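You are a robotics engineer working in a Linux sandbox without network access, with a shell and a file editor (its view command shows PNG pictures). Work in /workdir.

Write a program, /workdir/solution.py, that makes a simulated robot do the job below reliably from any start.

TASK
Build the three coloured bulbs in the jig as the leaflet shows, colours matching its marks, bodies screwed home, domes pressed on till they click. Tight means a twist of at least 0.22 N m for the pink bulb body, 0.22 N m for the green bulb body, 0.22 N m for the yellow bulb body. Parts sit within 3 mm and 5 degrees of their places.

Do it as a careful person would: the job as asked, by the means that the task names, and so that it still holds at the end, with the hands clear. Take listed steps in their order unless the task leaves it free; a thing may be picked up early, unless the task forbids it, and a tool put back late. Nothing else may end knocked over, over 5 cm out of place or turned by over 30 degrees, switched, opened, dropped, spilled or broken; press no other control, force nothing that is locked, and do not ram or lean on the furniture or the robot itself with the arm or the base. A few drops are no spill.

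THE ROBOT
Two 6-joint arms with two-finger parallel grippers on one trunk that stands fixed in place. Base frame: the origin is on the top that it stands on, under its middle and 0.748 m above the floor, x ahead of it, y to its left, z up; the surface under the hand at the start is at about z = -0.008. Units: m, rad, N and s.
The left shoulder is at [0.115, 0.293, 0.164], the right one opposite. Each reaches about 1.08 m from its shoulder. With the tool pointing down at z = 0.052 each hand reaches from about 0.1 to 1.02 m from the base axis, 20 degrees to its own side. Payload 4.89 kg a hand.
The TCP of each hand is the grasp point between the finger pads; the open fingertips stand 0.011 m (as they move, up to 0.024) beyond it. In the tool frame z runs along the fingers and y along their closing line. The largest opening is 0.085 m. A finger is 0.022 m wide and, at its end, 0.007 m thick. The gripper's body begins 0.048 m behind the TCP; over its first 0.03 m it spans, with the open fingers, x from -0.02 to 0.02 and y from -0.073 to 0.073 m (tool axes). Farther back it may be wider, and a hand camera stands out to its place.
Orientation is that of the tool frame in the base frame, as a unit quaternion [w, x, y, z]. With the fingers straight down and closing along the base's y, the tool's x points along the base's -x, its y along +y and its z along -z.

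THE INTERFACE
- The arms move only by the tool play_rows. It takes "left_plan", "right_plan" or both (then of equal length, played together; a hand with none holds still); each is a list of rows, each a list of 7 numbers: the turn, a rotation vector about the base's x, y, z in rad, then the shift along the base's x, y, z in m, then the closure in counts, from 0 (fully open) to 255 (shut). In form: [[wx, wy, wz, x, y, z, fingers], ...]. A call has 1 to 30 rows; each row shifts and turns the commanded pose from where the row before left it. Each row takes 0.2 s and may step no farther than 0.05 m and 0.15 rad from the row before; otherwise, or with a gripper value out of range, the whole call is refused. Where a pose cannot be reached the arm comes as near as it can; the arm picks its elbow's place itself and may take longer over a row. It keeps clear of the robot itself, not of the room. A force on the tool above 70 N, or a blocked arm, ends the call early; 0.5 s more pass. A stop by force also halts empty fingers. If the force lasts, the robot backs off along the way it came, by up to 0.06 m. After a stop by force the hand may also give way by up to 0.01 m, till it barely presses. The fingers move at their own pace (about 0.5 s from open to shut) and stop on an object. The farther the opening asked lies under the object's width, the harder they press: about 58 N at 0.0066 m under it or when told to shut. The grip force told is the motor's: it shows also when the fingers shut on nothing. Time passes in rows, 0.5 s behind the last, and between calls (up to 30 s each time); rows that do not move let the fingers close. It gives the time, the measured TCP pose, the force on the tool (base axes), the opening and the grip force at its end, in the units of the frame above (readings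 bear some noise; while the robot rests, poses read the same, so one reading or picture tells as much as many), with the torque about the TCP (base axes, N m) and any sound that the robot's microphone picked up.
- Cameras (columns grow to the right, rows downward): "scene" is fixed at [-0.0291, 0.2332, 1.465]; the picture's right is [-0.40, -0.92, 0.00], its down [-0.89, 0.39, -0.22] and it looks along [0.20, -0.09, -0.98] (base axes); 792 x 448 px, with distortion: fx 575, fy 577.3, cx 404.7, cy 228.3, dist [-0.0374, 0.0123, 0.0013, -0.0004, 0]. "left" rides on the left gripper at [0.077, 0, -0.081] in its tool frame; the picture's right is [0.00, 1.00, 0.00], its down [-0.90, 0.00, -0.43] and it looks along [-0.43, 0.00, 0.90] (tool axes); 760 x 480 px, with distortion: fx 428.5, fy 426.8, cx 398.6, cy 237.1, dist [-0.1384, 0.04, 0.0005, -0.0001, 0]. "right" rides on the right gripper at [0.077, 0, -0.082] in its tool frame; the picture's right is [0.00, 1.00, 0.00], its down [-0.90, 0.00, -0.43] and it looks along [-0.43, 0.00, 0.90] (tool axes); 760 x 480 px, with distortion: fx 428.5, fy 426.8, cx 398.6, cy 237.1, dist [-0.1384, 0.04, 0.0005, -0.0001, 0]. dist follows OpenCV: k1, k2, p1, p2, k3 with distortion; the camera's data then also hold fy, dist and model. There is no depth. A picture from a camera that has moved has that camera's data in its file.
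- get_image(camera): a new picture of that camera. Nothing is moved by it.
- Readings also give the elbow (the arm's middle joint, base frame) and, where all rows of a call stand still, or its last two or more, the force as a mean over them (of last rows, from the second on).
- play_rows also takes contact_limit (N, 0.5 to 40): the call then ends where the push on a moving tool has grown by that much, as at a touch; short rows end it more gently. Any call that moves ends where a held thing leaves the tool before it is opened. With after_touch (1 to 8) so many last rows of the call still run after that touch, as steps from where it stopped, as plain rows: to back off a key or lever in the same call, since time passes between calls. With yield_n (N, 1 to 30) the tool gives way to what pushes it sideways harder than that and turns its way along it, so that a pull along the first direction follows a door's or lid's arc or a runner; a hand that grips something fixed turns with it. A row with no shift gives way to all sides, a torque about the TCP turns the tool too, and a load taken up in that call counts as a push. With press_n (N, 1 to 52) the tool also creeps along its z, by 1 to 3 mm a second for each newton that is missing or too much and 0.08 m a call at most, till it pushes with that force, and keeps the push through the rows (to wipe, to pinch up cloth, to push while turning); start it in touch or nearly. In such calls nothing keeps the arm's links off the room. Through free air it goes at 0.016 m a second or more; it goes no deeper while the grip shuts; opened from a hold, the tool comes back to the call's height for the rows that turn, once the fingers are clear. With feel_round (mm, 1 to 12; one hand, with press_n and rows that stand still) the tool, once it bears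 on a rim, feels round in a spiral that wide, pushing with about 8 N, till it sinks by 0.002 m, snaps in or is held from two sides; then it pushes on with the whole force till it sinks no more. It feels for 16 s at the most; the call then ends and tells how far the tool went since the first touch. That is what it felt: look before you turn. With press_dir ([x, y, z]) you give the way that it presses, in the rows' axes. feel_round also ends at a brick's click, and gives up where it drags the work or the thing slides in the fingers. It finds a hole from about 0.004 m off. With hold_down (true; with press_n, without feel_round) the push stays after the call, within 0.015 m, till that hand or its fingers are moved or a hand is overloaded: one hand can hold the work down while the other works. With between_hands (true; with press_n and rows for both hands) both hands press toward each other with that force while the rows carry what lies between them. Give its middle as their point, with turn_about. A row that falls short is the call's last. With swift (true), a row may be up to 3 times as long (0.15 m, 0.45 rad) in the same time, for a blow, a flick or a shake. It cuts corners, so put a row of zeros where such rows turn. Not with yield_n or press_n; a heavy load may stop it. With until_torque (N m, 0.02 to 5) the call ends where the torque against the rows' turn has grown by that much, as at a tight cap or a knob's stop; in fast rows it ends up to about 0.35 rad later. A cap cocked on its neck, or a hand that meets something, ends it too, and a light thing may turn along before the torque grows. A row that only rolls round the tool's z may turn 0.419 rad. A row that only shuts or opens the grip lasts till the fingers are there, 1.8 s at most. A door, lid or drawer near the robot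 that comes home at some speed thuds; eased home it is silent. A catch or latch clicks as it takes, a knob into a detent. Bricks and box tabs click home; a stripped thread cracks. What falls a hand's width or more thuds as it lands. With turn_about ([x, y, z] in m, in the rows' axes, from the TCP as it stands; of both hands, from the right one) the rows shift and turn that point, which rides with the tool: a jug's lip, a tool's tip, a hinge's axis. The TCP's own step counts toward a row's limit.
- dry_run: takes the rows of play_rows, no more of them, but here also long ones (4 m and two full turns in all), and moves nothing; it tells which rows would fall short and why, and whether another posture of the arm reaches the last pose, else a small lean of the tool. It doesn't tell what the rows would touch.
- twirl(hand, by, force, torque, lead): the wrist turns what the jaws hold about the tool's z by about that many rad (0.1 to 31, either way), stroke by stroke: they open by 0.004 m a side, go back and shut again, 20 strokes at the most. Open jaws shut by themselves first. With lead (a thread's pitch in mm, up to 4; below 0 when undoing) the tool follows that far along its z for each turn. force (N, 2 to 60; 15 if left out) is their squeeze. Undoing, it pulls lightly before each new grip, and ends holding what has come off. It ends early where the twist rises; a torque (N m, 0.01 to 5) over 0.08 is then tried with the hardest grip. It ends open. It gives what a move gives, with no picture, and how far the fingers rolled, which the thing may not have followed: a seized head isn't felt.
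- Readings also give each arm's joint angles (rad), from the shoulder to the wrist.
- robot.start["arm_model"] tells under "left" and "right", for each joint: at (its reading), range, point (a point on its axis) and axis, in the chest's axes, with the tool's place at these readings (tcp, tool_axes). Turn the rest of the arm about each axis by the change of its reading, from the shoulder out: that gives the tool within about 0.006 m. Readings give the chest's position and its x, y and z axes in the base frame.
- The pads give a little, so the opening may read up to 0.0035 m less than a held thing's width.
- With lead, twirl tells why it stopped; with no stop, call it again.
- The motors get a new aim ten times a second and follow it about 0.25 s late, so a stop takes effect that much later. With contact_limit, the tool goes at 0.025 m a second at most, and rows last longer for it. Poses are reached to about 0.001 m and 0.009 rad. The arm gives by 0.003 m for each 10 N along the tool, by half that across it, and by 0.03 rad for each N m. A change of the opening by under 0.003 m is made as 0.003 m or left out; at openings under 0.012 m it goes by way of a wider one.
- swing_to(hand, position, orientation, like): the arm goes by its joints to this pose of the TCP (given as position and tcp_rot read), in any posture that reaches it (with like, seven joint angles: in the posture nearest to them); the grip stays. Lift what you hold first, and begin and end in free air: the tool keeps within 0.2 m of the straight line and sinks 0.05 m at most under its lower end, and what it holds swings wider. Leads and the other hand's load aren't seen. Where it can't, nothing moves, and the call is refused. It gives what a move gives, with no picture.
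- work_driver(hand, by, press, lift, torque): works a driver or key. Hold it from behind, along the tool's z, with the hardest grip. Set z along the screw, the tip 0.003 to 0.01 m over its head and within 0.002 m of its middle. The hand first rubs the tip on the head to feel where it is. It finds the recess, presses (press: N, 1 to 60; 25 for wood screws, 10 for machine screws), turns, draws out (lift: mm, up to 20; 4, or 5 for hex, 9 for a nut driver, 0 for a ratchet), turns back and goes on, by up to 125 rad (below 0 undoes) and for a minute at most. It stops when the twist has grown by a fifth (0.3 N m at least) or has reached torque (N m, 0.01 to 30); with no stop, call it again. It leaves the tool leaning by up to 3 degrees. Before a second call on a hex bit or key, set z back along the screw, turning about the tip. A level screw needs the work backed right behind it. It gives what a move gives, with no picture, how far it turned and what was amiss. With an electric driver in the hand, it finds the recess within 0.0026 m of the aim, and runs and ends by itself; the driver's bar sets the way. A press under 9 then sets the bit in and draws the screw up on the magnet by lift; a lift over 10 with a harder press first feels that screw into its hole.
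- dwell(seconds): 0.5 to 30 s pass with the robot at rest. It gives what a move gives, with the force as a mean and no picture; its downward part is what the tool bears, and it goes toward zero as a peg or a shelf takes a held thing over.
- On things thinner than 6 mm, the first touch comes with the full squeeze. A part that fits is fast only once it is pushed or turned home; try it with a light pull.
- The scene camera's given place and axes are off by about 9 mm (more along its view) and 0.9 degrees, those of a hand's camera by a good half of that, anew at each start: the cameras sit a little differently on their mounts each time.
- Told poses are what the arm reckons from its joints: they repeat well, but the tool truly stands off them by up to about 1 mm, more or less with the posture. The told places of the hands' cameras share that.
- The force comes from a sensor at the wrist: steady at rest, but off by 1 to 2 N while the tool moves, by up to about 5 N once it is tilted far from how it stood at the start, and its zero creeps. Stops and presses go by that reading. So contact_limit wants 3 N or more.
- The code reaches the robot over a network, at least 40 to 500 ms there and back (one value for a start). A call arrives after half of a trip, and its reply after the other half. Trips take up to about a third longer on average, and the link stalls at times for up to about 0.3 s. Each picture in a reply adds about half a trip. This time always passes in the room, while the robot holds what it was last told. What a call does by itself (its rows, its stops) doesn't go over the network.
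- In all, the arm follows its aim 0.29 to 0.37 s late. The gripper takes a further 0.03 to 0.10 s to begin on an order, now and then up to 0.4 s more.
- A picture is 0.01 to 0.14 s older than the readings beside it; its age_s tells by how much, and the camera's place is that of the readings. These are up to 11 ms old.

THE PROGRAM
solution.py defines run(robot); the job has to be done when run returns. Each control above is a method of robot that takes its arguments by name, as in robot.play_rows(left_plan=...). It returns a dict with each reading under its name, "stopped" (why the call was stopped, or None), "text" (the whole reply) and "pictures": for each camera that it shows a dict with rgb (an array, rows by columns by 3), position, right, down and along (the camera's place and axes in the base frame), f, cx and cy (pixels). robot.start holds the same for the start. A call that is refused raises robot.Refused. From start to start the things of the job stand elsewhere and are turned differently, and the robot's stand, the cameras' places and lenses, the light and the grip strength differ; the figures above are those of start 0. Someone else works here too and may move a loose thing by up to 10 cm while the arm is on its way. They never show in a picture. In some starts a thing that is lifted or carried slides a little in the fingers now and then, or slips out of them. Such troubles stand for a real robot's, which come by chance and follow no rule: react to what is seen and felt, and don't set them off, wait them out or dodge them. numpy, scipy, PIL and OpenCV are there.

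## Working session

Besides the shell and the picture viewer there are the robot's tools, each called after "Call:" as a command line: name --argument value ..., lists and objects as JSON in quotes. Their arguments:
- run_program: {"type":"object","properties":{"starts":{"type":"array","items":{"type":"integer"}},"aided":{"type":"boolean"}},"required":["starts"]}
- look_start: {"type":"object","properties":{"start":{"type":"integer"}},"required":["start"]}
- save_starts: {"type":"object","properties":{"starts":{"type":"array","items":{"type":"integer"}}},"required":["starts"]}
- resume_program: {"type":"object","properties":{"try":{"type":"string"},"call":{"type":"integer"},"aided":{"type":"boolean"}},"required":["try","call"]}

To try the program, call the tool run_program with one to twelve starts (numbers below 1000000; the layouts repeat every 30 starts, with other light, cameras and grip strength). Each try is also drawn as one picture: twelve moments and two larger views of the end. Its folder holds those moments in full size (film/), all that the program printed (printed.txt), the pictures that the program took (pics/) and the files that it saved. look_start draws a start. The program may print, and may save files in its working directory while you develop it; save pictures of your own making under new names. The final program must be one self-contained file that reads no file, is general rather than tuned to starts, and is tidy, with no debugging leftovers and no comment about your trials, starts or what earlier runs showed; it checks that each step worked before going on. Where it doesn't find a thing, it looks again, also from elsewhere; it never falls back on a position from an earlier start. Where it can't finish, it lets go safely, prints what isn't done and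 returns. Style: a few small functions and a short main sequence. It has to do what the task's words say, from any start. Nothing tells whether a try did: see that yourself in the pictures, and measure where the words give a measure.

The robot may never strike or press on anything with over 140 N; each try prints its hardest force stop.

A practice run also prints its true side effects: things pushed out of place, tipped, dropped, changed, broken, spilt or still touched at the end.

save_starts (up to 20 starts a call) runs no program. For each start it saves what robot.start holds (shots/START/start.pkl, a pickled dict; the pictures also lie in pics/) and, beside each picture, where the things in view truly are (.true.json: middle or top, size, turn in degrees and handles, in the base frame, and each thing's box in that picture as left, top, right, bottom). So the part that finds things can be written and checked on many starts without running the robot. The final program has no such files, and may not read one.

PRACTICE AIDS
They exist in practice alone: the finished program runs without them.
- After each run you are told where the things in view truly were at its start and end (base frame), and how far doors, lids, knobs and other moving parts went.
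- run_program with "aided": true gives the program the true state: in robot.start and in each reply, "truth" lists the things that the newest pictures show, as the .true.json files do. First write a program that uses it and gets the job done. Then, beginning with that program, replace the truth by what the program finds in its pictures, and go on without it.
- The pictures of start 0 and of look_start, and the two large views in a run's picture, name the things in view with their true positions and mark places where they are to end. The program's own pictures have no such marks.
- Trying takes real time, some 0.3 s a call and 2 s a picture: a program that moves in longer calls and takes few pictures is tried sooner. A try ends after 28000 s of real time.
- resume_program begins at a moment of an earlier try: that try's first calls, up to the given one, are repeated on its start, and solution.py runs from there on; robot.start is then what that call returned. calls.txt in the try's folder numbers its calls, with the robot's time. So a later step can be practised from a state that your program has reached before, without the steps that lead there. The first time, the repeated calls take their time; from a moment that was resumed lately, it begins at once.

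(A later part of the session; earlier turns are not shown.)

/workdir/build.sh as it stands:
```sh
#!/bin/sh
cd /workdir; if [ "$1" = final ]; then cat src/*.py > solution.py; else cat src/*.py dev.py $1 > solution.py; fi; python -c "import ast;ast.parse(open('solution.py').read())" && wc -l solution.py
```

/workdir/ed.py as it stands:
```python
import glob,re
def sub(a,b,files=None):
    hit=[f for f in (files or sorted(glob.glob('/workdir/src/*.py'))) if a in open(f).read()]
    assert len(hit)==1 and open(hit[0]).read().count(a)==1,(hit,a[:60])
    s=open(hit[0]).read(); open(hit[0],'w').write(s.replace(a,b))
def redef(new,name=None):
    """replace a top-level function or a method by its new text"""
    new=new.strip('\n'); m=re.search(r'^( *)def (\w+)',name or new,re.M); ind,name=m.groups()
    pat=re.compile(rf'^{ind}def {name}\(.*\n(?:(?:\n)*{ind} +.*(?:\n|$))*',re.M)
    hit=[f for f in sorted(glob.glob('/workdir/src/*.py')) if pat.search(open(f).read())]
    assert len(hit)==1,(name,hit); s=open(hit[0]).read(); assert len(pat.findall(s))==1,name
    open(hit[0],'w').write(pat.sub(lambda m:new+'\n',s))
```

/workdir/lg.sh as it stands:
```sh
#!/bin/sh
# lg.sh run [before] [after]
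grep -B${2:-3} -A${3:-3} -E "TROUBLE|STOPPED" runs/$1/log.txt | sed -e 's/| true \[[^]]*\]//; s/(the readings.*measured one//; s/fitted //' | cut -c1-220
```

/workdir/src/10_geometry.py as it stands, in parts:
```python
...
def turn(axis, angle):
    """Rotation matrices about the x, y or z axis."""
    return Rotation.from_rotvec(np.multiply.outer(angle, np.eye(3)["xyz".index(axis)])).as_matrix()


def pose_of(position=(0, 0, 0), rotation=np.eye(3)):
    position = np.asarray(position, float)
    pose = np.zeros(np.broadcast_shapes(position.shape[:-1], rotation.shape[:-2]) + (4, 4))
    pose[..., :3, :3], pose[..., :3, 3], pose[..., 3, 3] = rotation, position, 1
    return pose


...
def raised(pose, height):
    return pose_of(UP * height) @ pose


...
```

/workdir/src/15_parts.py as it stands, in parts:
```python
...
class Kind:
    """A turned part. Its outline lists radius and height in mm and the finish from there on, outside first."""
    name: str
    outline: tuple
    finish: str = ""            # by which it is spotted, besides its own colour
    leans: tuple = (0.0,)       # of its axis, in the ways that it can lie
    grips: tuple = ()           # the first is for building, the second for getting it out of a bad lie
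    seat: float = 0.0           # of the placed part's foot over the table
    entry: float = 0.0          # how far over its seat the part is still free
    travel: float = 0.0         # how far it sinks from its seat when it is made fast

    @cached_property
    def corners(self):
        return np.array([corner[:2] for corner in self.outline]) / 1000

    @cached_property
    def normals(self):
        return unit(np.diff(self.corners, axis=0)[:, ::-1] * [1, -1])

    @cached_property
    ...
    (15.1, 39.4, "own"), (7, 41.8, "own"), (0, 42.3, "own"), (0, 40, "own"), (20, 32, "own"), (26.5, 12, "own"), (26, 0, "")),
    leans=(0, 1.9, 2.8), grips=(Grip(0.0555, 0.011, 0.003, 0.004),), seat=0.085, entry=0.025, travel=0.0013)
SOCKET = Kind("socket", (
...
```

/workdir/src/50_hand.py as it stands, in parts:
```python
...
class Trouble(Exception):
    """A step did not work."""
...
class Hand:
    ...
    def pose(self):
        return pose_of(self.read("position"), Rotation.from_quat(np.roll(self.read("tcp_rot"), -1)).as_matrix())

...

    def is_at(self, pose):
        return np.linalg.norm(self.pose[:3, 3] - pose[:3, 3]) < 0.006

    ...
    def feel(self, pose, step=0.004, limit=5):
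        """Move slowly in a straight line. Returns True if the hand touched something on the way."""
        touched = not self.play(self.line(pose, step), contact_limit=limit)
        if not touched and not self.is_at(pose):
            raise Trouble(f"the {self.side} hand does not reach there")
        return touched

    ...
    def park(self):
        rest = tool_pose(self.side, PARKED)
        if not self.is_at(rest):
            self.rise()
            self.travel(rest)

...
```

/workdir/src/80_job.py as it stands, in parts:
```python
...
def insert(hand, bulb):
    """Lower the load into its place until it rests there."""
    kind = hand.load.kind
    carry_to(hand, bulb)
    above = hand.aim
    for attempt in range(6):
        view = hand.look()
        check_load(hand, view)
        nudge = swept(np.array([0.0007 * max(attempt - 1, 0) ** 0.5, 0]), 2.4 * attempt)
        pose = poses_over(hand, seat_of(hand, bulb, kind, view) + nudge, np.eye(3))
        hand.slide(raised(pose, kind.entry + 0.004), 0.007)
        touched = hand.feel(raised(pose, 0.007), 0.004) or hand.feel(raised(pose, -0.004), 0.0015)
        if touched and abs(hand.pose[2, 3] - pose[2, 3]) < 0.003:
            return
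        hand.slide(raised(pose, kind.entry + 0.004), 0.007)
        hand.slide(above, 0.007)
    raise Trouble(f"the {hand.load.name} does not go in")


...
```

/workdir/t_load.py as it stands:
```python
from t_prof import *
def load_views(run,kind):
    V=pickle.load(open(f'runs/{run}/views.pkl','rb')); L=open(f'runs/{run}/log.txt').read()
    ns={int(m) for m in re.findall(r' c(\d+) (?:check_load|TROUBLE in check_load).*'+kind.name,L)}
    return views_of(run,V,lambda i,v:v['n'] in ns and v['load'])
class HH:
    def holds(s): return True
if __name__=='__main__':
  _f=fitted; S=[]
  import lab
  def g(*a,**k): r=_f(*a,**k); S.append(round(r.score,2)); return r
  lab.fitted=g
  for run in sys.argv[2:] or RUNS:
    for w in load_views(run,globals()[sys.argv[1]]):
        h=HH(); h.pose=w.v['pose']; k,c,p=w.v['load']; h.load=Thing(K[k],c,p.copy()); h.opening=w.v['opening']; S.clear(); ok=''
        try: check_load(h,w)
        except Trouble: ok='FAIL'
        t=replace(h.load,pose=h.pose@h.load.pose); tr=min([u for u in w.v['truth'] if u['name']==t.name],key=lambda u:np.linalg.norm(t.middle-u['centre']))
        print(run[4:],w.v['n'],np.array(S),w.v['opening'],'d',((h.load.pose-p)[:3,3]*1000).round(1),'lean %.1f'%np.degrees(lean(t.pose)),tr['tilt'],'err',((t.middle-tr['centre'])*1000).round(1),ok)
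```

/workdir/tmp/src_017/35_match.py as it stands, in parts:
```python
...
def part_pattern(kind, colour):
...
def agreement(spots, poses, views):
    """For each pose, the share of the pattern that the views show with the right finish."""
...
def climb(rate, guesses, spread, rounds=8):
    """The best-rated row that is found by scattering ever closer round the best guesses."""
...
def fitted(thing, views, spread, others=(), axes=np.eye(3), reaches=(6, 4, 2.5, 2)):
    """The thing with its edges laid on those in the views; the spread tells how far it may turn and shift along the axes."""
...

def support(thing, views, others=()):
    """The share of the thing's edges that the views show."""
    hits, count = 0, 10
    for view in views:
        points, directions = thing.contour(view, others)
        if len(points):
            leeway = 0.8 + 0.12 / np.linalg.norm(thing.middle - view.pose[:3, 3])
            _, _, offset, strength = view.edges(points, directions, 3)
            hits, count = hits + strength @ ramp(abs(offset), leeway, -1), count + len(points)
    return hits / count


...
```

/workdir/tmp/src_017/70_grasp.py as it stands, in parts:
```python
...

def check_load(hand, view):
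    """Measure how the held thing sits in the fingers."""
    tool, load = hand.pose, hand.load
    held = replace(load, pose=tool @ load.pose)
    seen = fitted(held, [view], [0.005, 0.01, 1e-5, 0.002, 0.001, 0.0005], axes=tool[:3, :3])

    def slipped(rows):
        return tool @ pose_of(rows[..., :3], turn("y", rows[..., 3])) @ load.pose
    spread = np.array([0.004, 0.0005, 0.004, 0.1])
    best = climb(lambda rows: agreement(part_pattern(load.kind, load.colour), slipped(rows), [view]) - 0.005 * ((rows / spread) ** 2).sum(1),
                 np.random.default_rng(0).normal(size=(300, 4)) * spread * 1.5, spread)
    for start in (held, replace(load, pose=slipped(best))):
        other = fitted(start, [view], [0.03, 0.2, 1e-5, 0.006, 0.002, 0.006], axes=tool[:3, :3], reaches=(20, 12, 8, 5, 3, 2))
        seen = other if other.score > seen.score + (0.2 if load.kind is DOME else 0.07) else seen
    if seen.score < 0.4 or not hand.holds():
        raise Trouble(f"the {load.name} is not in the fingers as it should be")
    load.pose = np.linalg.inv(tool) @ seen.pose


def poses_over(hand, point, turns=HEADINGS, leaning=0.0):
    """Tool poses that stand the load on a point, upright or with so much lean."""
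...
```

View /workdir/tmp/s.png

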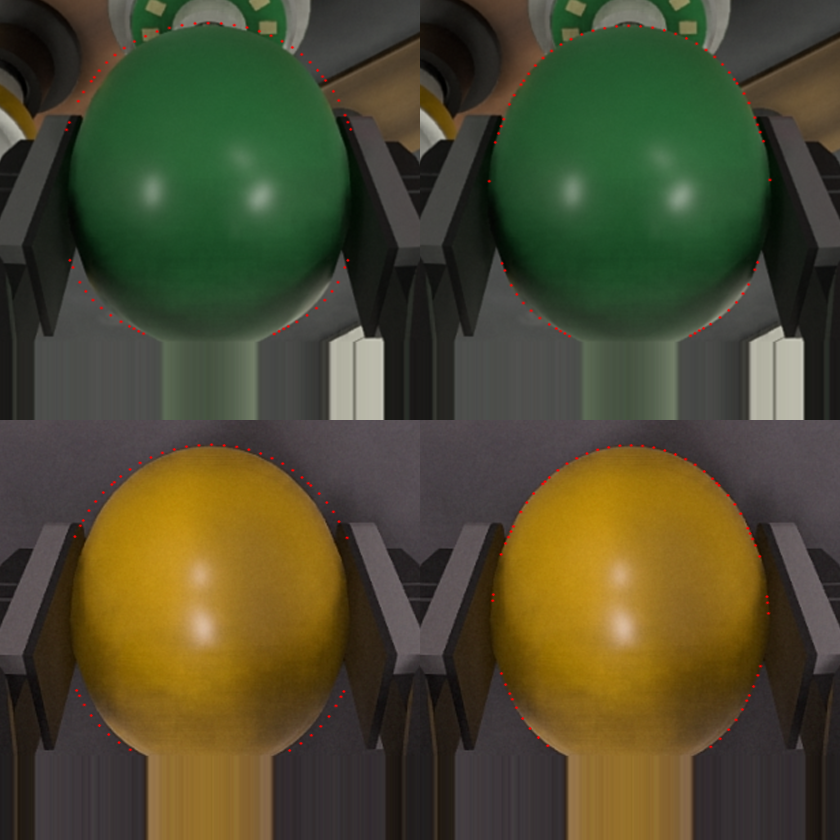

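```bash
cd /workdir && cat > tmp/e.py <<'E'
from ed import *
redef('''
def check_load(hand, view):
    """Measure how the held thing sits in the fingers; it counts as having slid only where that fits clearly better."""
    def slid(rows):
        return tool @ pose_of(rows[..., :3], turn("y", rows[..., 3])) @ load.pose

    def fit(start, spread, reaches):
        shapes = [np.linalg.inv(load.pose) @ np.diag([1, 1 - squash, 1, 1]) @ load.pose for squash in load.kind.squashes]
        fits = [fitted(replace(load, pose=start @ shape), [view], spread, axes=tool[:3, :3], reaches=reaches) for shape in shapes]
        return best_of(replace(thing, pose=thing.pose @ np.linalg.inv(shape)) for thing, shape in zip(fits, shapes))
    tool, load, scatter = hand.pose, hand.load, np.array([0.004, 0.0005, 0.004, 0.1])
    spots, guesses = part_pattern(load.kind, load.colour), np.random.default_rng(0).normal(size=(300, 4)) * scatter * 1.5
    likely = climb(lambda rows: agreement(spots, slid(rows), [view]) - 0.005 * ((rows / scatter) ** 2).sum(1), guesses, scatter)
    stayed = fit(tool @ load.pose, [0.005, 0.01, 1e-5, 0.002, 0.001, 0.0005], (6, 4, 2.5, 2))
    shifted = best_of(fit(start, [0.03, 0.2, 1e-5, 0.006, 0.002, 0.006], (20, 12, 8, 5, 3, 2)) for start in slid(np.outer([0, 1], likely)))
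    seen = shifted if shifted.score > stayed.score + 0.08 else stayed
    if seen.score < 0.4 or not hand.holds():
        raise Trouble(f"the {load.name} is not in the fingers as it should be")
    load.pose = np.linalg.inv(tool) @ seen.pose
''')
sub('''    travel: float = 0.0         # how far it sinks from its seat when it is made fast
''','''    travel: float = 0.0         # how far it sinks from its seat when it is made fast
    squashes: tuple = (0.0,)    # shares of its width that it may lose in the grip
''')
sub('''seat=0.085, entry=0.025, travel=0.0013)''','''seat=0.085, entry=0.025, travel=0.0013,
    squashes=(0.015, 0.035, 0.055, 0.075, 0.095, 0.115))''')
sub('''def support(thing, views, others=()):''','''def best_of(things):
    return max(things, key=lambda thing: thing.score)


def support(thing, views, others=()):''')
E
python - < tmp/e.py; sed -i 's/np.array(S),w.v/np.reshape(S,(3,-1)).max(1),w.v/' t_load.py; python t_load.py DOME; python t_load.py SINK | cut -c1-110 | awk 'NR%2==1'
```

```text
start15 612 [0.86 0.87 0.87] 0.0528 d [ 0.3 -0.3 -0.5] lean 0.3 0 err [0.2 0.1 0.4] 
start15 639 [0.78 0.84 0.84] 0.0536 d [ 0.1 -0.3 -0.1] lean 0.0 0 err [ 0.8 -1.   0.2] 
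start15 665 [0.87 0.86 0.84] 0.0539 d [-0.7 -0.1  0.1] lean 0.3 0 err [0.3 0.3 0.4] 
start11 416 [0.86 0.86 0.86] 0.0524 d [-0.6 -0.  -0.2] lean 0.3 0 err [0.5 0.8 0.4] 
start11 484 [0.81 0.81 0.82] 0.0528 d [-0.1  0.5 -0.2] lean 0.4 0 err [ 0.5  0.3 -0.4] 
start11 515 [0.85 0.86 0.86] 0.0528 d [-0.2  0.2 -0.3] lean 0.2 0 err [ 0.8  0.6 -0.3] 
start2 452 [0.84 0.85 0.85] 0.0524 d [-0.8 -0.2 -0.6] lean 0.1 0 err [1.1 0.3 1. ] 
start2 483 [0.83 0.83 0.83] 0.0528 d [-0.4  0.3 -0.5] lean 0.0 0 err [-0.2  0.7  0.6] 
start2 512 [0.84 0.84 0.84] 0.0528 d [-0.8  0.3 -0.1] lean 0.2 0 err [ 0.4  0.7 -0.4] 
start7 433 [0.84 0.84 0.84] 0.0532 d [-0.4 -0.1 -0.2] lean 0.4 0 err [ 0.2 -0.1 -0.2] 
start7 461 [0.84 0.84 0.84] 0.0524 d [-0.7  0.2  0.1] lean 0.1 0 err [ 1.2 -0.9  0.3] 
start7 485 [0.85 0.84 0.84] 0.0528 d [ 0.1  0.  -0.4] lean 0.2 0 err [ 0.7 -0.4  0. ] 
start22 415 [0.85 0.85 0.85] 0.0522 d [ 0.5  0.3 -0.1] lean 0.2 0 err [0.4 0.5 0.7] 
start22 430 [0.85 0.85 0.86] 0.0525 d [-1.2  0.3  0.3] lean 0.1 0 err [-0.1  0.4 -0. ] 
start22 456 [0.86 0.86 0.87] 0.0525 d [-0.2  0.2 -0.4] lean 0.2 0 err [-0.3  0.1  0.1] 
start22 483 [0.86 0.86 0.86] 0.0514 d [-0.3 -0.1 -0. ] lean 0.2 0 err [-0.  -0.2  0. ] 
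start22 498 [0.85 0.86 0.85] 0.0511 d [-0.4  0.3 -0. ] lean 0.1 0 err [-0.2  0.1  0.5] 
start17 406 [0.84 0.85 0.85] 0.0538 d [-0.5  0.2 -0.5] lean 0.3 0 err [-0.3 -0.1 -0.2] 
start17 431 [0.84 0.82 0.83] 0.0538 d [-0.9  0.4 -0.3] lean 0.4 0 err [ 0.  -0.2 -0.4] 
start17 459 [0.88 0.88 0.88] 0.0538 d [-0.3 -0.2 -0.2] lean 0.3 0 err [-0.  -0.6  0.4] 
start20 405 [0.86 0.86 0.86] 0.0553 d [-0.9  0.1 -0.1] lean 0.1 0 err [-0.2  0.2 -0.1] 
start20 428 [0.84 0.83 0.84] 0.0553 d [-0.1  0.  -0. ] lean 0.1 0 err [-0.7  0.6 -0.8] 
start20 455 [0.86 0.86 0.87] 0.0547 d [-0.3 -0.1 -0.3] lean 0.1 0 err [-0.7 -0.7  0.2] 
start15 326 [0.83 0.83 0.84] 0.0447 d [-0.2  0.1 -0.5] lean 0.2 0 err [ 1.1 -0.8  0.5] 
start15 338 [0.78 0.82 0.82] 0.0447 d [-1.  -0.2  0.3] lean 1.3 0 err [ 0.4 -0.7  1.8] 
start15 349 [0.78 0.83 0.84] 0.0441 d [ 0.  -0.1  0.4] lean 0.8 1 err [ 0.3 -0.3  2. ] 
start15 360 [0.81 0.85 0.85] 0.0441 d [-0.9 -0.   0.5] lean 0.1 2 err [ 0.5 -0.4  1.7] 
start15 392 [0.85 0.87 0.47] 0.0455 d [ 0.1 -0.2 -0.3] lean 0.1 0 err [ 1.2 -1.4  0.1] 
start15 404 [0.83 0.87 0.51] 0.0455 d [-0.3 -0.3  0.4] lean 1.4 0 err [-0.4 -0.5  2.1] 
start15 416 [0.84 0.88 0.48] 0.0455 d [-0.4 -0.1  0.5] lean 1.3 0 err [-0.1 -0.1  2.6] 
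start15 427 [0.82 0.86 0.86] 0.0455 d [-0.1  0.3  0.6] lean 0.0 2 err [ 1.1 -0.9  1.8] 
start15 448 [0.82 0.85 0.85] 0.0447 d [-0.8  0.2  0.2] lean 1.5 0 err [ 0.2 -0.5  1.6] 
start15 460 [0.82 0.85 0.85] 0.0447 d [-0.6  0.1  0.4] lean 1.6 0 err [-0.3 -0.   1.8] 
start15 472 [0.82 0.87 0.86] 0.0447 d [-0.4  0.   0.4] lean 1.6 0 err [-0.1 -0.6  2. ] 
start15 493 [0.84 0.85 0.38] 0.0435 d [-0.3  0.1 -0.3] lean 0.2 0 err [ 1.  -1.5  0.7] 
start15 516 [0.85 0.85 0.5 ] 0.0444 d [ 0.2 -0.1  0.2] lean 0.1 0 err [ 0.3 -1.   0.4] 
start11 327 [0.84 0.84 0.84] 0.0436 d [-0.   0.2  0.1] lean 0.1 0 err [-0.   0.1  0.4] 
start2 285 [0.81 0.81 0.81] 0.044 d [-0.5 -0.3 -0.1] lean 0.2 0 err [-0.2 -0.5 -0.7] 
start2 355 [0.72 0.72 0.72] 0.0435 d [ 0.1 -0.3 -0. ] lean 0.2 0 err [ 0.2 -0.1 -0.3] 
start7 302 [0.79 0.79 0.79] 0.0452 d [-0.6  0.1 -0.1] lean 0.1 0 err [-0.6 -0.6 -0.1] 
start7 327 [0.86 0.86 0.86] 0.0456 d [-0.6  0.2  0.2] lean 0.1 0 err [ 1.2 -0.4 -0.2] 
start7 361 [0.85 0.85 0.85] 0.0452 d [-0.8 -0.  -0.2] lean 0.2 0 err [ 0.7 -1.1 -0.7] 
start22 301 [0.83 0.84 0.83] 0.0448 d [-0.5  0.5  0.2] lean 0.3 0 err [-0.1  0.3 -0.2] 
start17 292 [0.84 0.84 0.84] 0.0449 d [-0.8 -0.2  0.1] lean 0.2 0 err [ 0.5 -0.3 -0.5] 
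start17 334 [0.85 0.85 0.85] 0.0441 d [-0.7  0.1  0. ] lean 0.1 0 err [ 0.6 -0.9 -0.5] 
start20 290 [0.85 0.86 0.86] 0.0456 d [-0.4 -0.   0.1] lean 0.2 0 err [-0.3 -0.9  0.1] 
start20 318 [0.8 0.8 0.8] 0.0456 d [-0.8 -0.   0.4] lean 0.2 0 err [ 0.1  0.3 -0.6] 
```

```bash
cd /workdir && cat > tmp/e.py <<'E'
from ed import *
sub('''        touched = hand.feel(raised(pose, 0.007), 0.004) or hand.feel(raised(pose, -0.004), 0.0015)
''','''        push = 5 if kind is DOME else 5 + 2 * attempt
        touched = hand.feel(raised(pose, 0.007), 0.004, push) or hand.feel(raised(pose, -0.003 - push / 2500), 0.0015, push)
''')
sub('''        if not touched and not self.is_at(pose):''','''        if not touched and not self.is_at(pose, 0.005 + limit / 2000):''')
sub('''    def is_at(self, pose):
        return np.linalg.norm(self.pose[:3, 3] - pose[:3, 3]) < 0.006''','''    def is_at(self, pose, leeway=0.006):
        return np.linalg.norm(self.pose[:3, 3] - pose[:3, 3]) < leeway''')
sub('''self.is_at(rest)''','''self.is_at(rest, 0.02)''')
E
python - < tmp/e.py; cat t_sim.py fake.py | head -90; ./build.sh
```

```text
"""kinematic dry run of the building stage: python t_sim.py run seed..."""
from t_plan import *
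import lab,io,contextlib
class F(Fake):
    def play_rows(s,**k):
        r=Fake.play_rows(s,**k); r.update(stopped=None,text='snap')
        for side in ('left','right'):
            if side+'_plan' in k: s.st[side+'_opening']=r[side+'_opening']=.085*(1-k[side+'_plan'][-1][6]/255)+s.sq.get(side,0)
        return r
def close_on(h,g): h.grip=g; h.open_to(g.width)
def insert(h,bulb):
    carry_to(h,bulb); h.slide(poses_over(h,bulb[0].pose[:3,3]+UP*h.load.kind.seat,np.eye(3)))
def built(h,bulb,t): t.pose=raised(h.bench.seat(bulb,t.kind),-t.kind.travel)
def search(b,t,p):
    b.look_round(p); b.loose.append(replace(t,pose=resting(t.kind,np.array([*p[:2],0,1.2*(t.kind is BODY),1.]),b.table)))
def rec(h,t): raise
_fs=free_spot; _w=Router.winding_route
def fs(h): r=_fs(h); print(f'[down {h.load.name} g{h.grip.width} rel{np.degrees(np.arccos(-h.load.pose[2,2])):.0f} lean{r[1]}]',end=''); return r
def w(r): t0=time.time(); print('[rrt',end=''); o=_w(r); print(f' {time.time()-t0:.0f}s]',end=''); return o
Hand.close_on=close_on; Hand.look=lambda h:type('v',(),dict(locate=lambda s,p:(0,0,1)))(); Bench.search=search; Router.winding_route=w
lab.insert=insert; lab.check_built=built; lab.recover=rec; lab.free_spot=fs
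lab.confirm=lab.check_load=lab.screw_home=lab.press_home=lambda *a:None
def sim(run,seed,flip=0):
    V=pickle.load(open(f'runs/{run}/views.pkl','rb')); n=next((v['n'] for v in V if len(v['things'])==15),10**6)
    f=F(0); f.sq={}
    for s in('left','right'):
        p=tool_pose(s,PARKED); f.st[s+'_position']=p[:3,3]; f.st[s+'_tcp_rot']=Rotation.from_matrix(p[:3,:3]).as_quat(scalar_first=True)
    f.start=dict(f.st); b=Bench(f); restore(b,V,n); rng=np.random.default_rng(seed); t0=time.time(); print(run,seed,end=' ')
    for t in b.loose if seed else []:
        for _ in range(50):
            p=t.middle[:2]+rng.uniform(-.08,.08,2); u=replace(t,pose=resting(t.kind,np.array([*p,0,rng.choice(t.kind.leans) if rng.random()<flip else 0,rng.uniform(-3,3)]),b.table))
            if lean(u.pose)<.1: u.pose=pose_of(u.pose[:3,3])
            if min(distance_to(s,u.hull()).min() for s in b.solids([t]))>.008 and np.hypot(p[0]-.06,abs(p[1])-.42)>.125: t.pose=u.pose; break
    for kind in STAGES:
        lying=[t.colour for t in b.loose if t.kind is kind and lean(t.pose)>.1]
        for c in sorted(COLOURS,key=lambda c:c not in lying):
            t=choose(b,kind,c)
            try: build(b,kind,c)
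            except Trouble as e: print('FAIL',e,t.name,t.middle,round(float(lean(t.pose)),1)); return b
    for h in b.hands: h.park()
    print('ok rows',f.rows,'%.0fs'%(time.time()-t0))
if __name__=='__main__':
    for run in sys.argv[1].split(','):
        for seed in sys.argv[3:]: sim(run,int(seed),float(sys.argv[2]))
import pickle,numpy as np,sys
from scipy.spatial.transform import Rotation
class Fake:
    class Refused(Exception): pass
    def __init__(s,n):
        s.start=pickle.load(open(f'/workdir/shots/{n}/start.pkl','rb')); s.st={k:v for k,v in s.start.items() if k!='pictures'}; s.rows=0
    def play_rows(s,**k):
        for side in ('left','right'):
            for r in k.get(side+'_plan',[]):
                assert np.linalg.norm(r[:3])<=.15 and np.linalg.norm(r[3:6])<=.05,r
                s.st[side+'_position']=list(np.array(s.st[side+'_position'])+r[3:6]); s.rows+=1
                s.st[side+'_tcp_rot']=list((Rotation.from_rotvec(r[:3])*Rotation.from_quat(s.st[side+'_tcp_rot'],scalar_first=True)).as_quat(scalar_first=True))
        return dict(s.st,stopped=None,text="")
    def get_image(s,camera): print(camera,np.round(s.st[camera+'_position'],3),s.rows); return {}
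1450 solution.py
```

```bash
cd /workdir; (timeout 500 python t_sim.py 017_start15,017_start11,016_start9 0 0 & timeout 500 python t_sim.py 017_start17,017_start20,017_start22 0 0; wait) 2>&1 | cut -c1-300
```

```text
017_start17 0 [down pink bulb body g0.0555 rel45 lean0]ok rows 1587 7s
017_start20 0 [down yellow light disc g0.0192 rel27 lean0][rrt 2s]ok rows 1673 10s
017_start22 0 [down pink bulb dome g0.0555 rel9 lean0][down yellow bulb dome g0.0555 rel9 lean0]ok rows 1641 11s
017_start15 0 [down green bulb body g0.024 rel63 lean1.2][down green bulb body g0.0555 rel45 lean0]ok rows 1931 12s
017_start11 0 [down pink bulb body g0.024 rel63 lean1.2]ok rows 1611 12s
016_start9 0 [down green bulb body g0.0555 rel54 lean0][down yellow bulb dome g0.0555 rel27 lean0]ok rows 2022 9s
```

Call:
run_program --starts '[94,31,66,38,40,42,43,44,46,83]' --aided true

```text
start 94: the program ran to its end; ended at 1474 s after 514 calls; force stops 0; side effects: none; picture: runs/019_start94/film.png
truly, at the start (base frame, m): bulb driver middle [0.149, 0.073, 0.018], turned -175.0 degrees; heat sink middle [0.398, 0.247, -0.001], turned -134.0 degrees; pink light disc middle [0.095, -0.056, -0.003], turned 117.0 degrees; bulb driver middle [0.196, 0.226, 0.018], turned -175.0 degrees; heat sink middle [0.234, 0.29, -0.001], turned -58.0 degrees; green light disc middle [0.004, -0.196, -0.003], turned 109.0 degrees; bulb driver middle [0.379, 0.171, 0.018], turned -128.0 degrees; yellow light disc middle [0.097, -0.288, -0.003], turned 39.0 degrees; pink bulb body middle [0.128, 0.144, 0.022], turned 106.0 degrees; pink bulb dome middle [0.537, -0.216, 0.012], turned -171.0 degrees; green bulb body middle [0.315, -0.089, 0.015], turned -74.0 degrees; green bulb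 dome middle [0.231, -0.172, 0.012], turned 55.0 degrees; yellow bulb body middle [0.443, -0.106, 0.022], turned 18.0 degrees; yellow bulb dome middle [0.398, -0.239, 0.012], turned -76.0 degrees; leaflet middle [0.651, 0.048, 0.124], turned -97.0 degrees
truly, at the end (base frame, m): bulb driver middle [0.275, 0.059, 0.066], turned -175.0 degrees; bulb driver middle [0.254, -0.038, 0.066], turned 170.0 degrees; heat sink middle [0.276, 0.059, 0.077], turned -72.0 degrees; green light disc middle [0.276, 0.059, 0.09], turned 66.0 degrees; heat sink middle [0.254, -0.038, 0.077], turned -107.0 degrees; yellow light disc middle [0.254, -0.039, 0.09], turned 69.0 degrees; pink bulb body middle [0.297, 0.157, 0.044], turned -60.0 degrees; pink bulb dome middle [0.297, 0.157, 0.096], turned -140.0 degrees; green bulb body middle [0.275, 0.059, 0.044], turned 130.0 degrees; green bulb dome middle [0.275, 0.059, 0.096], turned 70.0 degrees; yellow bulb body middle [0.254, -0.038, 0.044], turned -147.0 degrees; yellow bulb dome middle [0.254, -0.038, 0.096], turned -46.0 degrees
All three bulbs are built.
END leaflet moved 0.0 [5, 5, 5] cpu 107 wall 1704

start 31: the program ran to its end; ended at 1302 s after 470 calls; force stops 0; side effects: none; picture: runs/019_start31/film.png
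truly, at the start (base frame, m): bulb driver middle [0.531, 0.182, 0.023], turned -2.0 degrees; heat sink middle [0.216, 0.163, 0.004], turned -90.0 degrees; pink light disc middle [0.219, -0.051, 0.003], turned 107.0 degrees; bulb driver middle [0.447, 0.191, 0.023], turned 24.0 degrees; heat sink middle [0.259, 0.255, 0.004], turned -59.0 degrees; green light disc middle [0.476, -0.217, 0.003], turned -22.0 degrees; bulb driver middle [0.165, 0.089, 0.023], turned -64.0 degrees; heat sink middle [0.528, 0.118, 0.004], turned -40.0 degrees; yellow light disc middle [0.169, -0.356, 0.003], turned -44.0 degrees; pink bulb body middle [0.362, 0.189, 0.028], turned 6.0 degrees; pink bulb dome middle [0.589, -0.288, 0.018], turned -21.0 degrees; green bulb body middle [0.133, -0.009, 0.028], turned -127.0 degrees; green bulb dome middle [0.389, -0.202, 0.018], turned -99.0 degrees; yellow bulb body middle [0.476, -0.026, 0.028], turned -61.0 degrees; yellow bulb dome middle [0.322, -0.442, 0.018], turned -16.0 degrees; leaflet middle [0.704, 0.035, 0.13], turned -84.0 degrees
truly, at the end (base frame, m): bulb driver middle [0.519, -0.16, 0.007], turned 66.0 degrees; heat sink middle [0.314, 0.099, 0.083], turned -90.0 degrees; pink light disc middle [0.315, 0.099, 0.096], turned 122.0 degrees; bulb driver middle [0.313, -0.001, 0.072], turned -6.0 degrees; heat sink middle [0.259, 0.255, 0.004], turned -59.0 degrees; green light disc middle [0.313, -0.001, 0.096], turned 9.0 degrees; bulb driver middle [0.315, 0.099, 0.072], turned -48.0 degrees; heat sink middle [0.313, -0.001, 0.083], turned -72.0 degrees; yellow light disc middle [0.169, -0.356, 0.003], turned -44.0 degrees; pink bulb body middle [0.314, 0.099, 0.05], turned 171.0 degrees; pink bulb dome middle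 [0.314, 0.099, 0.102], turned 25.0 degrees; green bulb body middle [0.312, -0.001, 0.05], turned -52.0 degrees; green bulb dome middle [0.312, -0.001, 0.102], turned -54.0 degrees; yellow bulb body middle [0.31, -0.101, 0.05], turned 119.0 degrees; yellow bulb dome middle [0.322, -0.442, 0.018], turned -16.0 degrees
Trying again: the pink bulb body is not where it was.
Trying again: the pink bulb body is not where it was.
Trying again: the bulb driver does not go in.
Giving up the yellow bulb: the left hand did not arrive: out of reach.
Not done: the yellow bulb's bulb driver, the yellow bulb's heat sink, the yellow bulb's light disc, the yellow bulb's bulb dome.
END leaflet moved 0.0 [5, 5, 1] cpu 112 wall 1549

start 66: the program ran to its end; ended at 1414 s after 519 calls; force stops 0; side effects: none; picture: runs/019_start66/film.png
truly, at the start (base frame, m): bulb driver middle [0.287, 0.419, 0.021], turned -120.0 degrees; heat sink middle [0.151, 0.349, 0.002], turned 174.0 degrees; pink light disc middle [0.14, 0.063, 0.0], turned 89.0 degrees; bulb driver middle [0.471, 0.323, 0.021], turned 97.0 degrees; heat sink middle [0.263, 0.514, 0.002], turned -130.0 degrees; green light disc middle [0.442, -0.078, 0.0], turned -55.0 degrees; bulb driver middle [0.235, 0.392, 0.021], turned -30.0 degrees; heat sink middle [0.458, 0.478, 0.002], turned 22.0 degrees; yellow light disc middle [0.094, -0.005, 0.0], turned -63.0 degrees; pink bulb body middle [0.489, 0.009, 0.025], turned 2.0 degrees; pink bulb dome middle [0.208, -0.207, 0.015], turned 125.0 degrees; green bulb body middle [0.285, -0.116, 0.025], turned 0.0 degrees; green bulb dome middle [0.19, -0.344, 0.015], turned -9.0 degrees; yellow bulb body middle [0.145, 0.268, 0.025], turned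 -42.0 degrees; yellow bulb dome middle [0.175, 0.169, 0.015], turned 159.0 degrees; leaflet middle [0.665, 0.197, 0.127], turned -99.0 degrees
truly, at the end (base frame, m): pink bulb body middle [0.309, 0.248, 0.047], turned -163.0 degrees; pink bulb dome middle [0.309, 0.248, 0.099], turned -175.0 degrees; green bulb body middle [0.299, 0.148, 0.047], turned -150.0 degrees; green bulb dome middle [0.299, 0.148, 0.099], turned 80.0 degrees; yellow bulb body middle [0.289, 0.049, 0.047], turned 108.0 degrees; yellow bulb dome middle [0.289, 0.049, 0.099], turned 145.0 degrees
Trying again: the right hand does not reach there.
All three bulbs are built.
END leaflet moved 0.0 [5, 5, 5] cpu 103 wall 1648

start 38: the program did not end by itself; ended at 164 s after 62 calls; force stops 0; side effects: none; picture: runs/019_start38/film.png
truly, at the start (base frame, m): bulb driver middle [0.381, 0.032, 0.02], turned 82.0 degrees; heat sink middle [0.481, 0.066, 0.001], turned -133.0 degrees; pink light disc middle [0.14, -0.558, 0.0], turned -152.0 degrees; bulb driver middle [0.185, -0.046, 0.02], turned -175.0 degrees; heat sink middle [0.075, 0.091, 0.001], turned -98.0 degrees; green light disc middle [0.197, -0.343, 0.0], turned -143.0 degrees; bulb driver middle [0.129, 0.135, 0.02], turned 18.0 degrees; yellow light disc middle [0.405, -0.547, 0.0], turned 172.0 degrees; pink bulb body middle [0.515, -0.183, 0.025], turned 175.0 degrees; pink bulb dome middle [0.204, -0.474, 0.015], turned -153.0 degrees; green bulb body middle [0.169, -0.24, 0.025], turned -98.0 degrees; green bulb dome middle [0.358, -0.435, 0.015], turned 67.0 degrees; yellow bulb body middle [0.244, 0.098, 0.025], turned -134.0 degrees; yellow bulb dome middle [0.459, -0.373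, 0.015], turned -68.0 degrees; leaflet middle [0.702, -0.113, 0.126], turned -93.0 degrees
truly, at the end (base frame, m): bulb driver middle [0.381, 0.032, 0.02], turned 82.0 degrees; heat sink middle [0.481, 0.066, 0.001], turned -133.0 degrees; bulb driver middle [0.185, -0.046, 0.02], turned -175.0 degrees; heat sink middle [0.075, 0.091, 0.001], turned -98.0 degrees; green light disc middle [0.197, -0.343, 0.0], turned -143.0 degrees; bulb driver middle [0.129, 0.135, 0.02], turned 18.0 degrees; heat sink middle [0.178, 0.305, 0.001], turned 90.0 degrees; yellow light disc middle [0.405, -0.547, 0.0], turned 172.0 degrees; pink bulb body middle [0.515, -0.183, 0.025], turned 175.0 degrees; pink bulb dome middle [0.204, -0.474, 0.015], turned -153.0 degrees; green bulb body middle [0.169, -0.24, 0.025], turned -98.0 degrees; green bulb dome middle [0.358, -0.435, 0.015], turned 67.0 degrees; yellow bulb body middle [0.244, 0.098, 0.025], turned -134.0 degrees; yellow bulb dome middle [0.459, -0.373, 0.015], turned -68.0 degrees; leaflet middle [0.702, -0.113, 0.126], turned -93.0 degrees

start 40: the program ran to its end; ended at 1249 s after 499 calls; force stops 0; side effects: none; picture: runs/019_start40/film.png
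truly, at the start (base frame, m): pink light disc middle [0.233, -0.158, 0.006], turned 15.0 degrees; bulb driver middle [0.546, 0.248, 0.026], turned 101.0 degrees; heat sink middle [0.413, 0.473, 0.007], turned -132.0 degrees; green light disc middle [0.083, -0.244, 0.006], turned -1.0 degrees; bulb driver middle [0.24, 0.108, 0.026], turned 9.0 degrees; heat sink middle [0.466, 0.33, 0.007], turned 107.0 degrees; yellow light disc middle [0.341, -0.201, 0.006], turned -74.0 degrees; pink bulb body middle [0.31, 0.375, 0.031], turned -128.0 degrees; pink bulb dome middle [0.43, -0.117, 0.021], turned 33.0 degrees; green bulb body middle [0.255, -0.052, 0.031], turned -93.0 degrees; green bulb dome middle [0.256, -0.394, 0.021], turned 150.0 degrees; yellow bulb body middle [0.542, 0.457, 0.031], turned 129.0 degrees; yellow bulb dome middle [0.156, 0.063, 0.021], turned 126.0 degrees; leaflet middle [0.675, 0.098, 0.132], turned -112.0 degrees
truly, at the end (base frame, m): pink bulb body middle [0.336, 0.225, 0.053], turned 37.0 degrees; pink bulb dome middle [0.336, 0.225, 0.105], turned 63.0 degrees; green bulb body middle [0.313, 0.128, 0.053], turned 102.0 degrees; green bulb dome middle [0.313, 0.128, 0.105], turned -180.0 degrees; yellow bulb body middle [0.289, 0.031, 0.053], turned -114.0 degrees; yellow bulb dome middle [0.289, 0.031, 0.105], turned 125.0 degrees
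All three bulbs are built.
END leaflet moved 0.0 [5, 5, 5] cpu 140 wall 1592

start 42: the simulator could not run this start; take another

start 43: the simulator could not run this start; take another

start 44: the program did not end by itself; ended at 194 s after 68 calls; force stops 0; side effects: none; picture: runs/019_start44/film.png
truly, at the start (base frame, m): bulb driver middle [0.13, -0.106, 0.026], turned 114.0 degrees; heat sink middle [0.147, -0.03, 0.007], turned -46.0 degrees; pink light disc middle [0.198, -0.105, 0.005], turned 157.0 degrees; bulb driver middle [0.422, 0.142, 0.026], turned 152.0 degrees; heat sink middle [0.231, 0.403, 0.007], turned 47.0 degrees; green light disc middle [0.518, 0.003, 0.005], turned -162.0 degrees; bulb driver middle [0.164, 0.321, 0.026], turned -93.0 degrees; heat sink middle [0.598, 0.198, 0.007], turned -78.0 degrees; yellow light disc middle [0.386, -0.384, 0.005], turned 98.0 degrees; pink bulb body middle [0.249, -0.009, 0.03], turned 60.0 degrees; pink bulb dome middle [0.415, -0.265, 0.02], turned 82.0 degrees; green bulb body middle [0.515, 0.126, 0.03], turned 2.0 degrees; green bulb dome middle [0.304, -0.408, 0.02], turned -151.0 degrees; yellow bulb body middle [0.278, 0.25, 0.03], turned 21.0 degrees; yellow bulb dome middle [0.039, -0.146, 0.02], turned -15.0 degrees; leaflet middle [0.685, -0.077, 0.132], turned -99.0 degrees
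truly, at the end (base frame, m): bulb driver middle [0.13, -0.106, 0.026], turned 114.0 degrees; heat sink middle [0.147, -0.03, 0.007], turned -46.0 degrees; pink light disc middle [0.198, -0.105, 0.005], turned 157.0 degrees; bulb driver middle [0.422, 0.142, 0.026], turned 152.0 degrees; heat sink middle [0.231, 0.403, 0.007], turned 47.0 degrees; green light disc middle [0.518, 0.003, 0.005], turned -162.0 degrees; bulb driver middle [0.164, 0.321, 0.026], turned -93.0 degrees; heat sink middle [0.598, 0.198, 0.007], turned -78.0 degrees; yellow light disc middle [0.386, -0.384, 0.005], turned 98.0 degrees; pink bulb body middle [0.249, -0.009, 0.03], turned 60.0 degrees; pink bulb dome middle [0.415, -0.265, 0.02], turned 82.0 degrees; green bulb body middle [0.515, 0.126, 0.03], turned 2.0 degrees; yellow bulb body middle [0.278, 0.25, 0.03], turned 21.0 degrees; yellow bulb dome middle [0.039, -0.146, 0.02], turned -15.0 degrees

start 46: the simulator could not run this start; take another

start 83: the simulator could not run this start; take another
```

```bash
cd /workdir; ls runs | grep 019; for s in 38 44; do ls runs/019_start$s; cat runs/019_start$s/printed.txt | head; tail -3 runs/019_start$s/calls.txt; ls runs/019_start$s/pics | wc -l; done; free -m; df -h . /tmp | cat; du -sh runs shots; cat /sys/fs/cgroup/memory.max /sys/fs/cgroup/memory.events /sys/fs/cgroup/memory.peak 2>/dev/null; dmesg 2>/dev/null | tail -5
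```

```text
019_start31
019_start38
019_start40
019_start42
019_start43
019_start44
019_start46
019_start66
019_start83
019_start94
calls.txt
film
film.png
pics
printed.txt
solution.py
60 159.4 s get_image
61 163.3 s play_rows
62 163.4 s get_image
58
calls.txt
film
film.png
pics
printed.txt
solution.py
66 190.1 s get_image
67 193.2 s play_rows
68 193.7 s get_image
64
               total        used        free      shared  buff/cache   available
Mem:            3984         326        3580          13         301        3658
Swap:              0           0           0
Filesystem      Size  Used Avail Use% Mounted on
/dev/vda        252G  3.0G   79G   4% /
/dev/vda        252G  3.0G   79G   4% /
1.4G	runs
226M	shots
```

```bash
cd /workdir && ./lg.sh 019_start31 12 6 | head -90; ./lg.sh 019_start66 3 6
```

```text
  265.2 c70 find_parts green bulb dome [ 0.389 -0.203  0.018] 0 sc 0.85
  265.2 c70 find_parts yellow bulb dome [ 0.321 -0.442  0.019] 0 sc 0.66
  265.2 c70 find_parts pink light disc [ 0.218 -0.051  0.004] 0 sc 0.86
  265.2 c70 find_parts green light disc [ 0.475 -0.217  0.004] 0 sc 0.85
  265.2 c70 find_parts yellow light disc [ 0.169 -0.357  0.004] 0 sc 0.66
  265.2 c70 find_parts pink bulb body [0.362 0.189 0.028] 0 sc 0.71
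  265.2 c70 find_parts green bulb body [ 0.132 -0.01   0.028] 0 sc 0.83
  265.2 c70 find_parts yellow bulb body [ 0.475 -0.027  0.028] 0 sc 0.79
  265.2 c70 find_parts  bulb driver [0.165 0.089 0.024] 0 sc 0.87 [0.531 0.182 0.023] 0 sc 0.84 [0.446 0.19  0.024] 0 sc 0.83
  265.2 c70 find_parts  heat sink [0.216 0.162 0.005] 0 sc 0.73 [0.259 0.254 0.004] 0 sc 0.71 [0.528 0.117 0.004] 0 sc 0.64
  265.2 c70 plan_grasp ==== pink bulb body [0.362 0.189 0.028] left tilt 0 open 0.077
  310.9 c76 confirm pink bulb body sc 0.06 d [0.8, -1.1, -0.0] lean 0.0  tilt 74 err [-18.1, -61.2, 11.9]
  310.9 c76 TROUBLE in take_hold : the pink bulb body is not where it was [] [([0.362, 0.189, 0.1], 0.0772, 0.0)]
  338.5 c87 find_parts pink bulb body [0.381 0.248 0.015] 73 sc 0.79
  338.5 c87 plan_grasp ==== pink bulb body [0.381 0.248 0.015] left tilt 31 open 0.077
  352.0 c91 confirm pink bulb body sc 0.71 d [0.2, 0.2, -0.4] lean 73.2  tilt 74 err [0.5, -0.4, -0.9]
  357.7 c93 feel False off [0.6, -0.5, -0.2] F [0.  0.3 1.8]
  357.7 c94 confirm pink bulb body sc 0.76 d [-0.1, -0.5, 0.2] lean 72.9  tilt 74 err [0.4, -0.9, -0.7]
  361.8 c96 close_on 0.054 65.7
  364.2 c97 feel False off [0.2, 0.0, 0.4] F [-0.4  0.3  1.4]
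  368.4 c99 fit pink bulb body sc 0.27 d [-0.2, 0.2, -0.3] lean 0.6  tilt 8 err [3.0, 11.4, 2.9]
  368.4 c99 fit pink bulb body sc 0.35 d [-0.7, -0.8, 0.4] lean 3.4  tilt 8 err [2.5, 10.4, 3.6]
  368.4 c99 fit pink bulb body sc 0.37 d [-0.4, -1.5, -3.2] lean 7.2  tilt 8 err [1.8, -4.3, -1.5]
  368.4 c99 TROUBLE in check_load : the pink bulb body is not in the fingers as it should be [] [([0.38, 0.273, 0.079], 0.054, 67.0)]
  374.5 c101 feel True off [-0.2, -0.1, 5.0] F [0.1 0.1 0.5]
  378.9 c103 plan_grasp ==== pink bulb body [0.38  0.27  0.028] left tilt 0 open 0.077
  385.9 c106 confirm pink bulb body sc 0.10 d [0.4, -2.7, -0.0] lean 0.0  tilt 0 err [6.4, 12.3, -0.1]
  385.9 c106 TROUBLE in take_hold : the pink bulb body is not where it was [] [([0.38, 0.27, 0.1], 0.0776, 0.0)]
  414.2 c117 find_parts pink bulb body [0.374 0.255 0.028] 0 sc 0.88
  414.2 c117 plan_grasp ==== pink bulb body [0.374 0.255 0.028] left tilt 0 open 0.077
  423.6 c120 confirm pink bulb body sc 0.86 d [0.1, -0.1, 0.0] lean 0.0  tilt 0 err [-0.0, -0.2, -0.1]
  429.3 c122 feel False off [0.4, 0.4, -0.5] F [-0.3  0.4  0.2]
  429.3 c123 confirm pink bulb body sc 0.84 d [-0.1, 0.1, -0.0] lean 0.0  tilt 0 err [-0.1, -0.1, -0.1]
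  433.6 c125 close_on 0.0556 79.7
--
  959.3 c327 fit bulb driver sc 0.59 d [-0.7, 0.9, 4.7] lean 3.2  tilt 0 err [1.9, -2.7, -2.1]
  959.3 c327 check_load bulb driver sc  lean 0.7 0.0116 81.3  tilt 0 err [-1.1, 0.4, 3.0]
  959.3 c327 seat_of yellow bulb body sc 0.87 d [0.7, -0.3, 0.0] lean 0.0  tilt 0 err [0.3, -0.4, -0.3]
  965.7 c329 feel False off [0.6, 0.4, 0.7] F [-0.5  3.5  0.6]
  968.4 c330 feel True off [0.4, 0.6, 11.5] F [-0.2  1.8  0.8]
  973.5 c333 fit bulb driver sc 0.76 d [-0.2, -0.1, -0.1] lean 0.4  tilt 1 err [-0.8, 0.5, 3.1]
  973.5 c333 fit bulb driver sc 0.79 d [0.8, -1.2, -2.9] lean 0.6  tilt 1 err [0.2, -0.6, 0.3]
  973.5 c333 fit bulb driver sc 0.62 d [-1.0, 0.3, 2.3] lean 8.6  tilt 1 err [0.0, -0.5, 2.3]
  973.5 c333 check_load bulb driver sc  lean 0.4 0.0116 80.5  tilt 1 err [-0.8, 0.5, 3.1]
  973.5 c333 seat_of yellow bulb body sc 0.86 d [0.6, -0.3, 0.0] lean 0.0  tilt 0 err [0.2, -0.4, -0.3]
  979.7 c335 feel False off [-1.0, 1.0, 0.3] F [-2.9  3.   0.7]
  982.4 c336 feel True off [-1.2, 1.0, 12.1] F [-3.6  2.7  1.1]
  987.3 c338 TROUBLE in insert : the bulb driver does not go in [] [([0.318, -0.11, 0.165], 0.0116, 80.9)]
  991.2 c339 TROUBLE in set_down : the left hand did not arrive: out of reach [] [([0.443, -0.092, 0.088], 0.0116, 80.7)]
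  996.2 c341 TROUBLE in let_go : the left hand did not arrive: out of reach [] [([0.442, -0.091, 0.117], 0.0232, 0.1)]
 1010.5 c344 plan_grasp ==== heat sink [0.216 0.162 0.005] left tilt 0 open 0.068
 1023.6 c348 confirm heat sink sc 0.82 d [0.3, 0.0, -0.0] lean 0.0  tilt 0 err [0.3, -0.8, 0.5]
 1029.0 c350 feel False off [0.5, -0.3, -0.5] F [-0.2  1.  -0.1]
 1029.0 c351 confirm heat sink sc 0.84 d [0.2, 0.0, -0.0] lean 0.0  tilt 0 err [0.5, -0.7, 0.5]
 1033.3 c353 close_on 0.0456 75.9
 1035.7 c354 feel False off [-0.3, 0.0, -0.7] F [-0.3  0.8 -0.3]
--
 1204.8 c428 check_load pink bulb dome sc  lean 0.3 0.0536 10.4  tilt 0 err [-0.3, -0.1, 0.9]
 1204.8 c428 seat_of pink bulb body sc 0.80 d [-0.4, -0.6, -0.0] lean 0.0  tilt 0 err [0.3, -0.5, -0.3]
 1211.2 c430 feel False off [0.5, 0.3, 0.1] F [-0.5  2.4  0.9]
 1214.1 c431 feel True off [0.2, 0.5, 5.4] F [0.4 1.7 1.5]
 1218.8 c434 check_built pink bulb dome sc 0.89 d [0.1, 0.3, 0.7] lean 0.2  tilt 0 err [0.7, 0.4, -0.4]
 1226.2 c437 feel True off [0.1, -0.0, 6.7] F [0.8 2.3 1. ]
 1230.2 c440 HEARD heard: snap 4
 1237.8 c444 check_built pink bulb dome sc 0.88 d [0.1, -0.0, -0.3] lean 0.1  tilt 0 err [0.8, 0.0, -0.4]
 1237.8 c444 plan_grasp ==== green bulb dome [ 0.389 -0.203  0.018] right tilt 0 open 0.077
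 1245.0 c447 confirm green bulb dome sc 0.90 d [0.1, 0.8, -0.0] lean 0.0  tilt 0 err [-0.0, -0.6, 0.2]
 1251.3 c449 feel False off [-0.1, -0.5, -0.4] F [-0.6  2.9  0.1]
 1251.3 c450 confirm green bulb dome sc 0.89 d [-0.1, 0.1, -0.0] lean 0.0  tilt 0 err [-0.1, -0.4, 0.2]
 1251.3 c451 STOPPED stopped in row 1 (right hand): the held thing left the tool; the commanded pose is now the measured one
 1256.2 c452 close_on 0.0536 11.5
 1258.6 c453 feel False off [-0.1, -0.2, 0.4] F [ 0.5  2.4 -0.7]
 1262.7 c455 fit green bulb dome sc 0.67 d [0.3, -0.3, -0.5] lean 0.1  tilt 0 err [0.4, -0.3, -0.4]
 1262.7 c455 fit green bulb dome sc 0.84 d [0.3, -0.2, -0.5] lean 0.1  tilt 0 err [0.4, -0.2, -0.3]
 1262.7 c455 fit green bulb dome sc 0.88 d [-0.0, -0.5, -0.1] lean 0.1  tilt 0 err [0.1, -0.5, 0.1]
 1262.7 c455 fit green bulb dome sc 0.78 d [-0.5, -0.6, 0.3] lean 0.1  tilt 0 err [-0.4, -0.6, 0.4]
  802.4 c269 feel False off [-0.6, 0.4, 0.2] F [-0.2 -0.6  0. ]
  802.4 c270 confirm heat sink sc 0.85 d [-0.0, -0.6, -0.0] lean 0.0  tilt 0 err [-1.3, 0.2, -0.5]
  806.5 c272 close_on 0.044 25.3
  808.0 c273 TROUBLE in feel : the right hand does not reach there [] [([0.148, 0.351, 0.027], 0.044, 25.1)]
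  815.5 c275 fit heat sink sc 0.77 d [-0.0, 0.1, -0.0] lean 0.1  tilt 0 err [-0.7, 0.9, -0.1]
  815.5 c275 fit heat sink sc 0.77 d [-0.1, 0.2, -0.1] lean 0.1  tilt 0 err [-0.7, 1.0, -0.2]
  815.5 c275 fit heat sink sc 0.29 d [-1.9, 1.0, -2.4] lean 16.8  tilt 0 err [-5.5, 5.1, 1.8]
  815.5 c275 check_load heat sink sc  lean 0.1 0.044 25.6  tilt 0 err [-0.7, 0.9, -0.1]
  822.3 c277 feel True off [-0.1, 0.3, 0.8] F [ 0.2 -0.4  0.5]
  826.8 c279 plan_grasp ==== heat sink [0.263 0.516 0.001] left tilt 9 open 0.068
```

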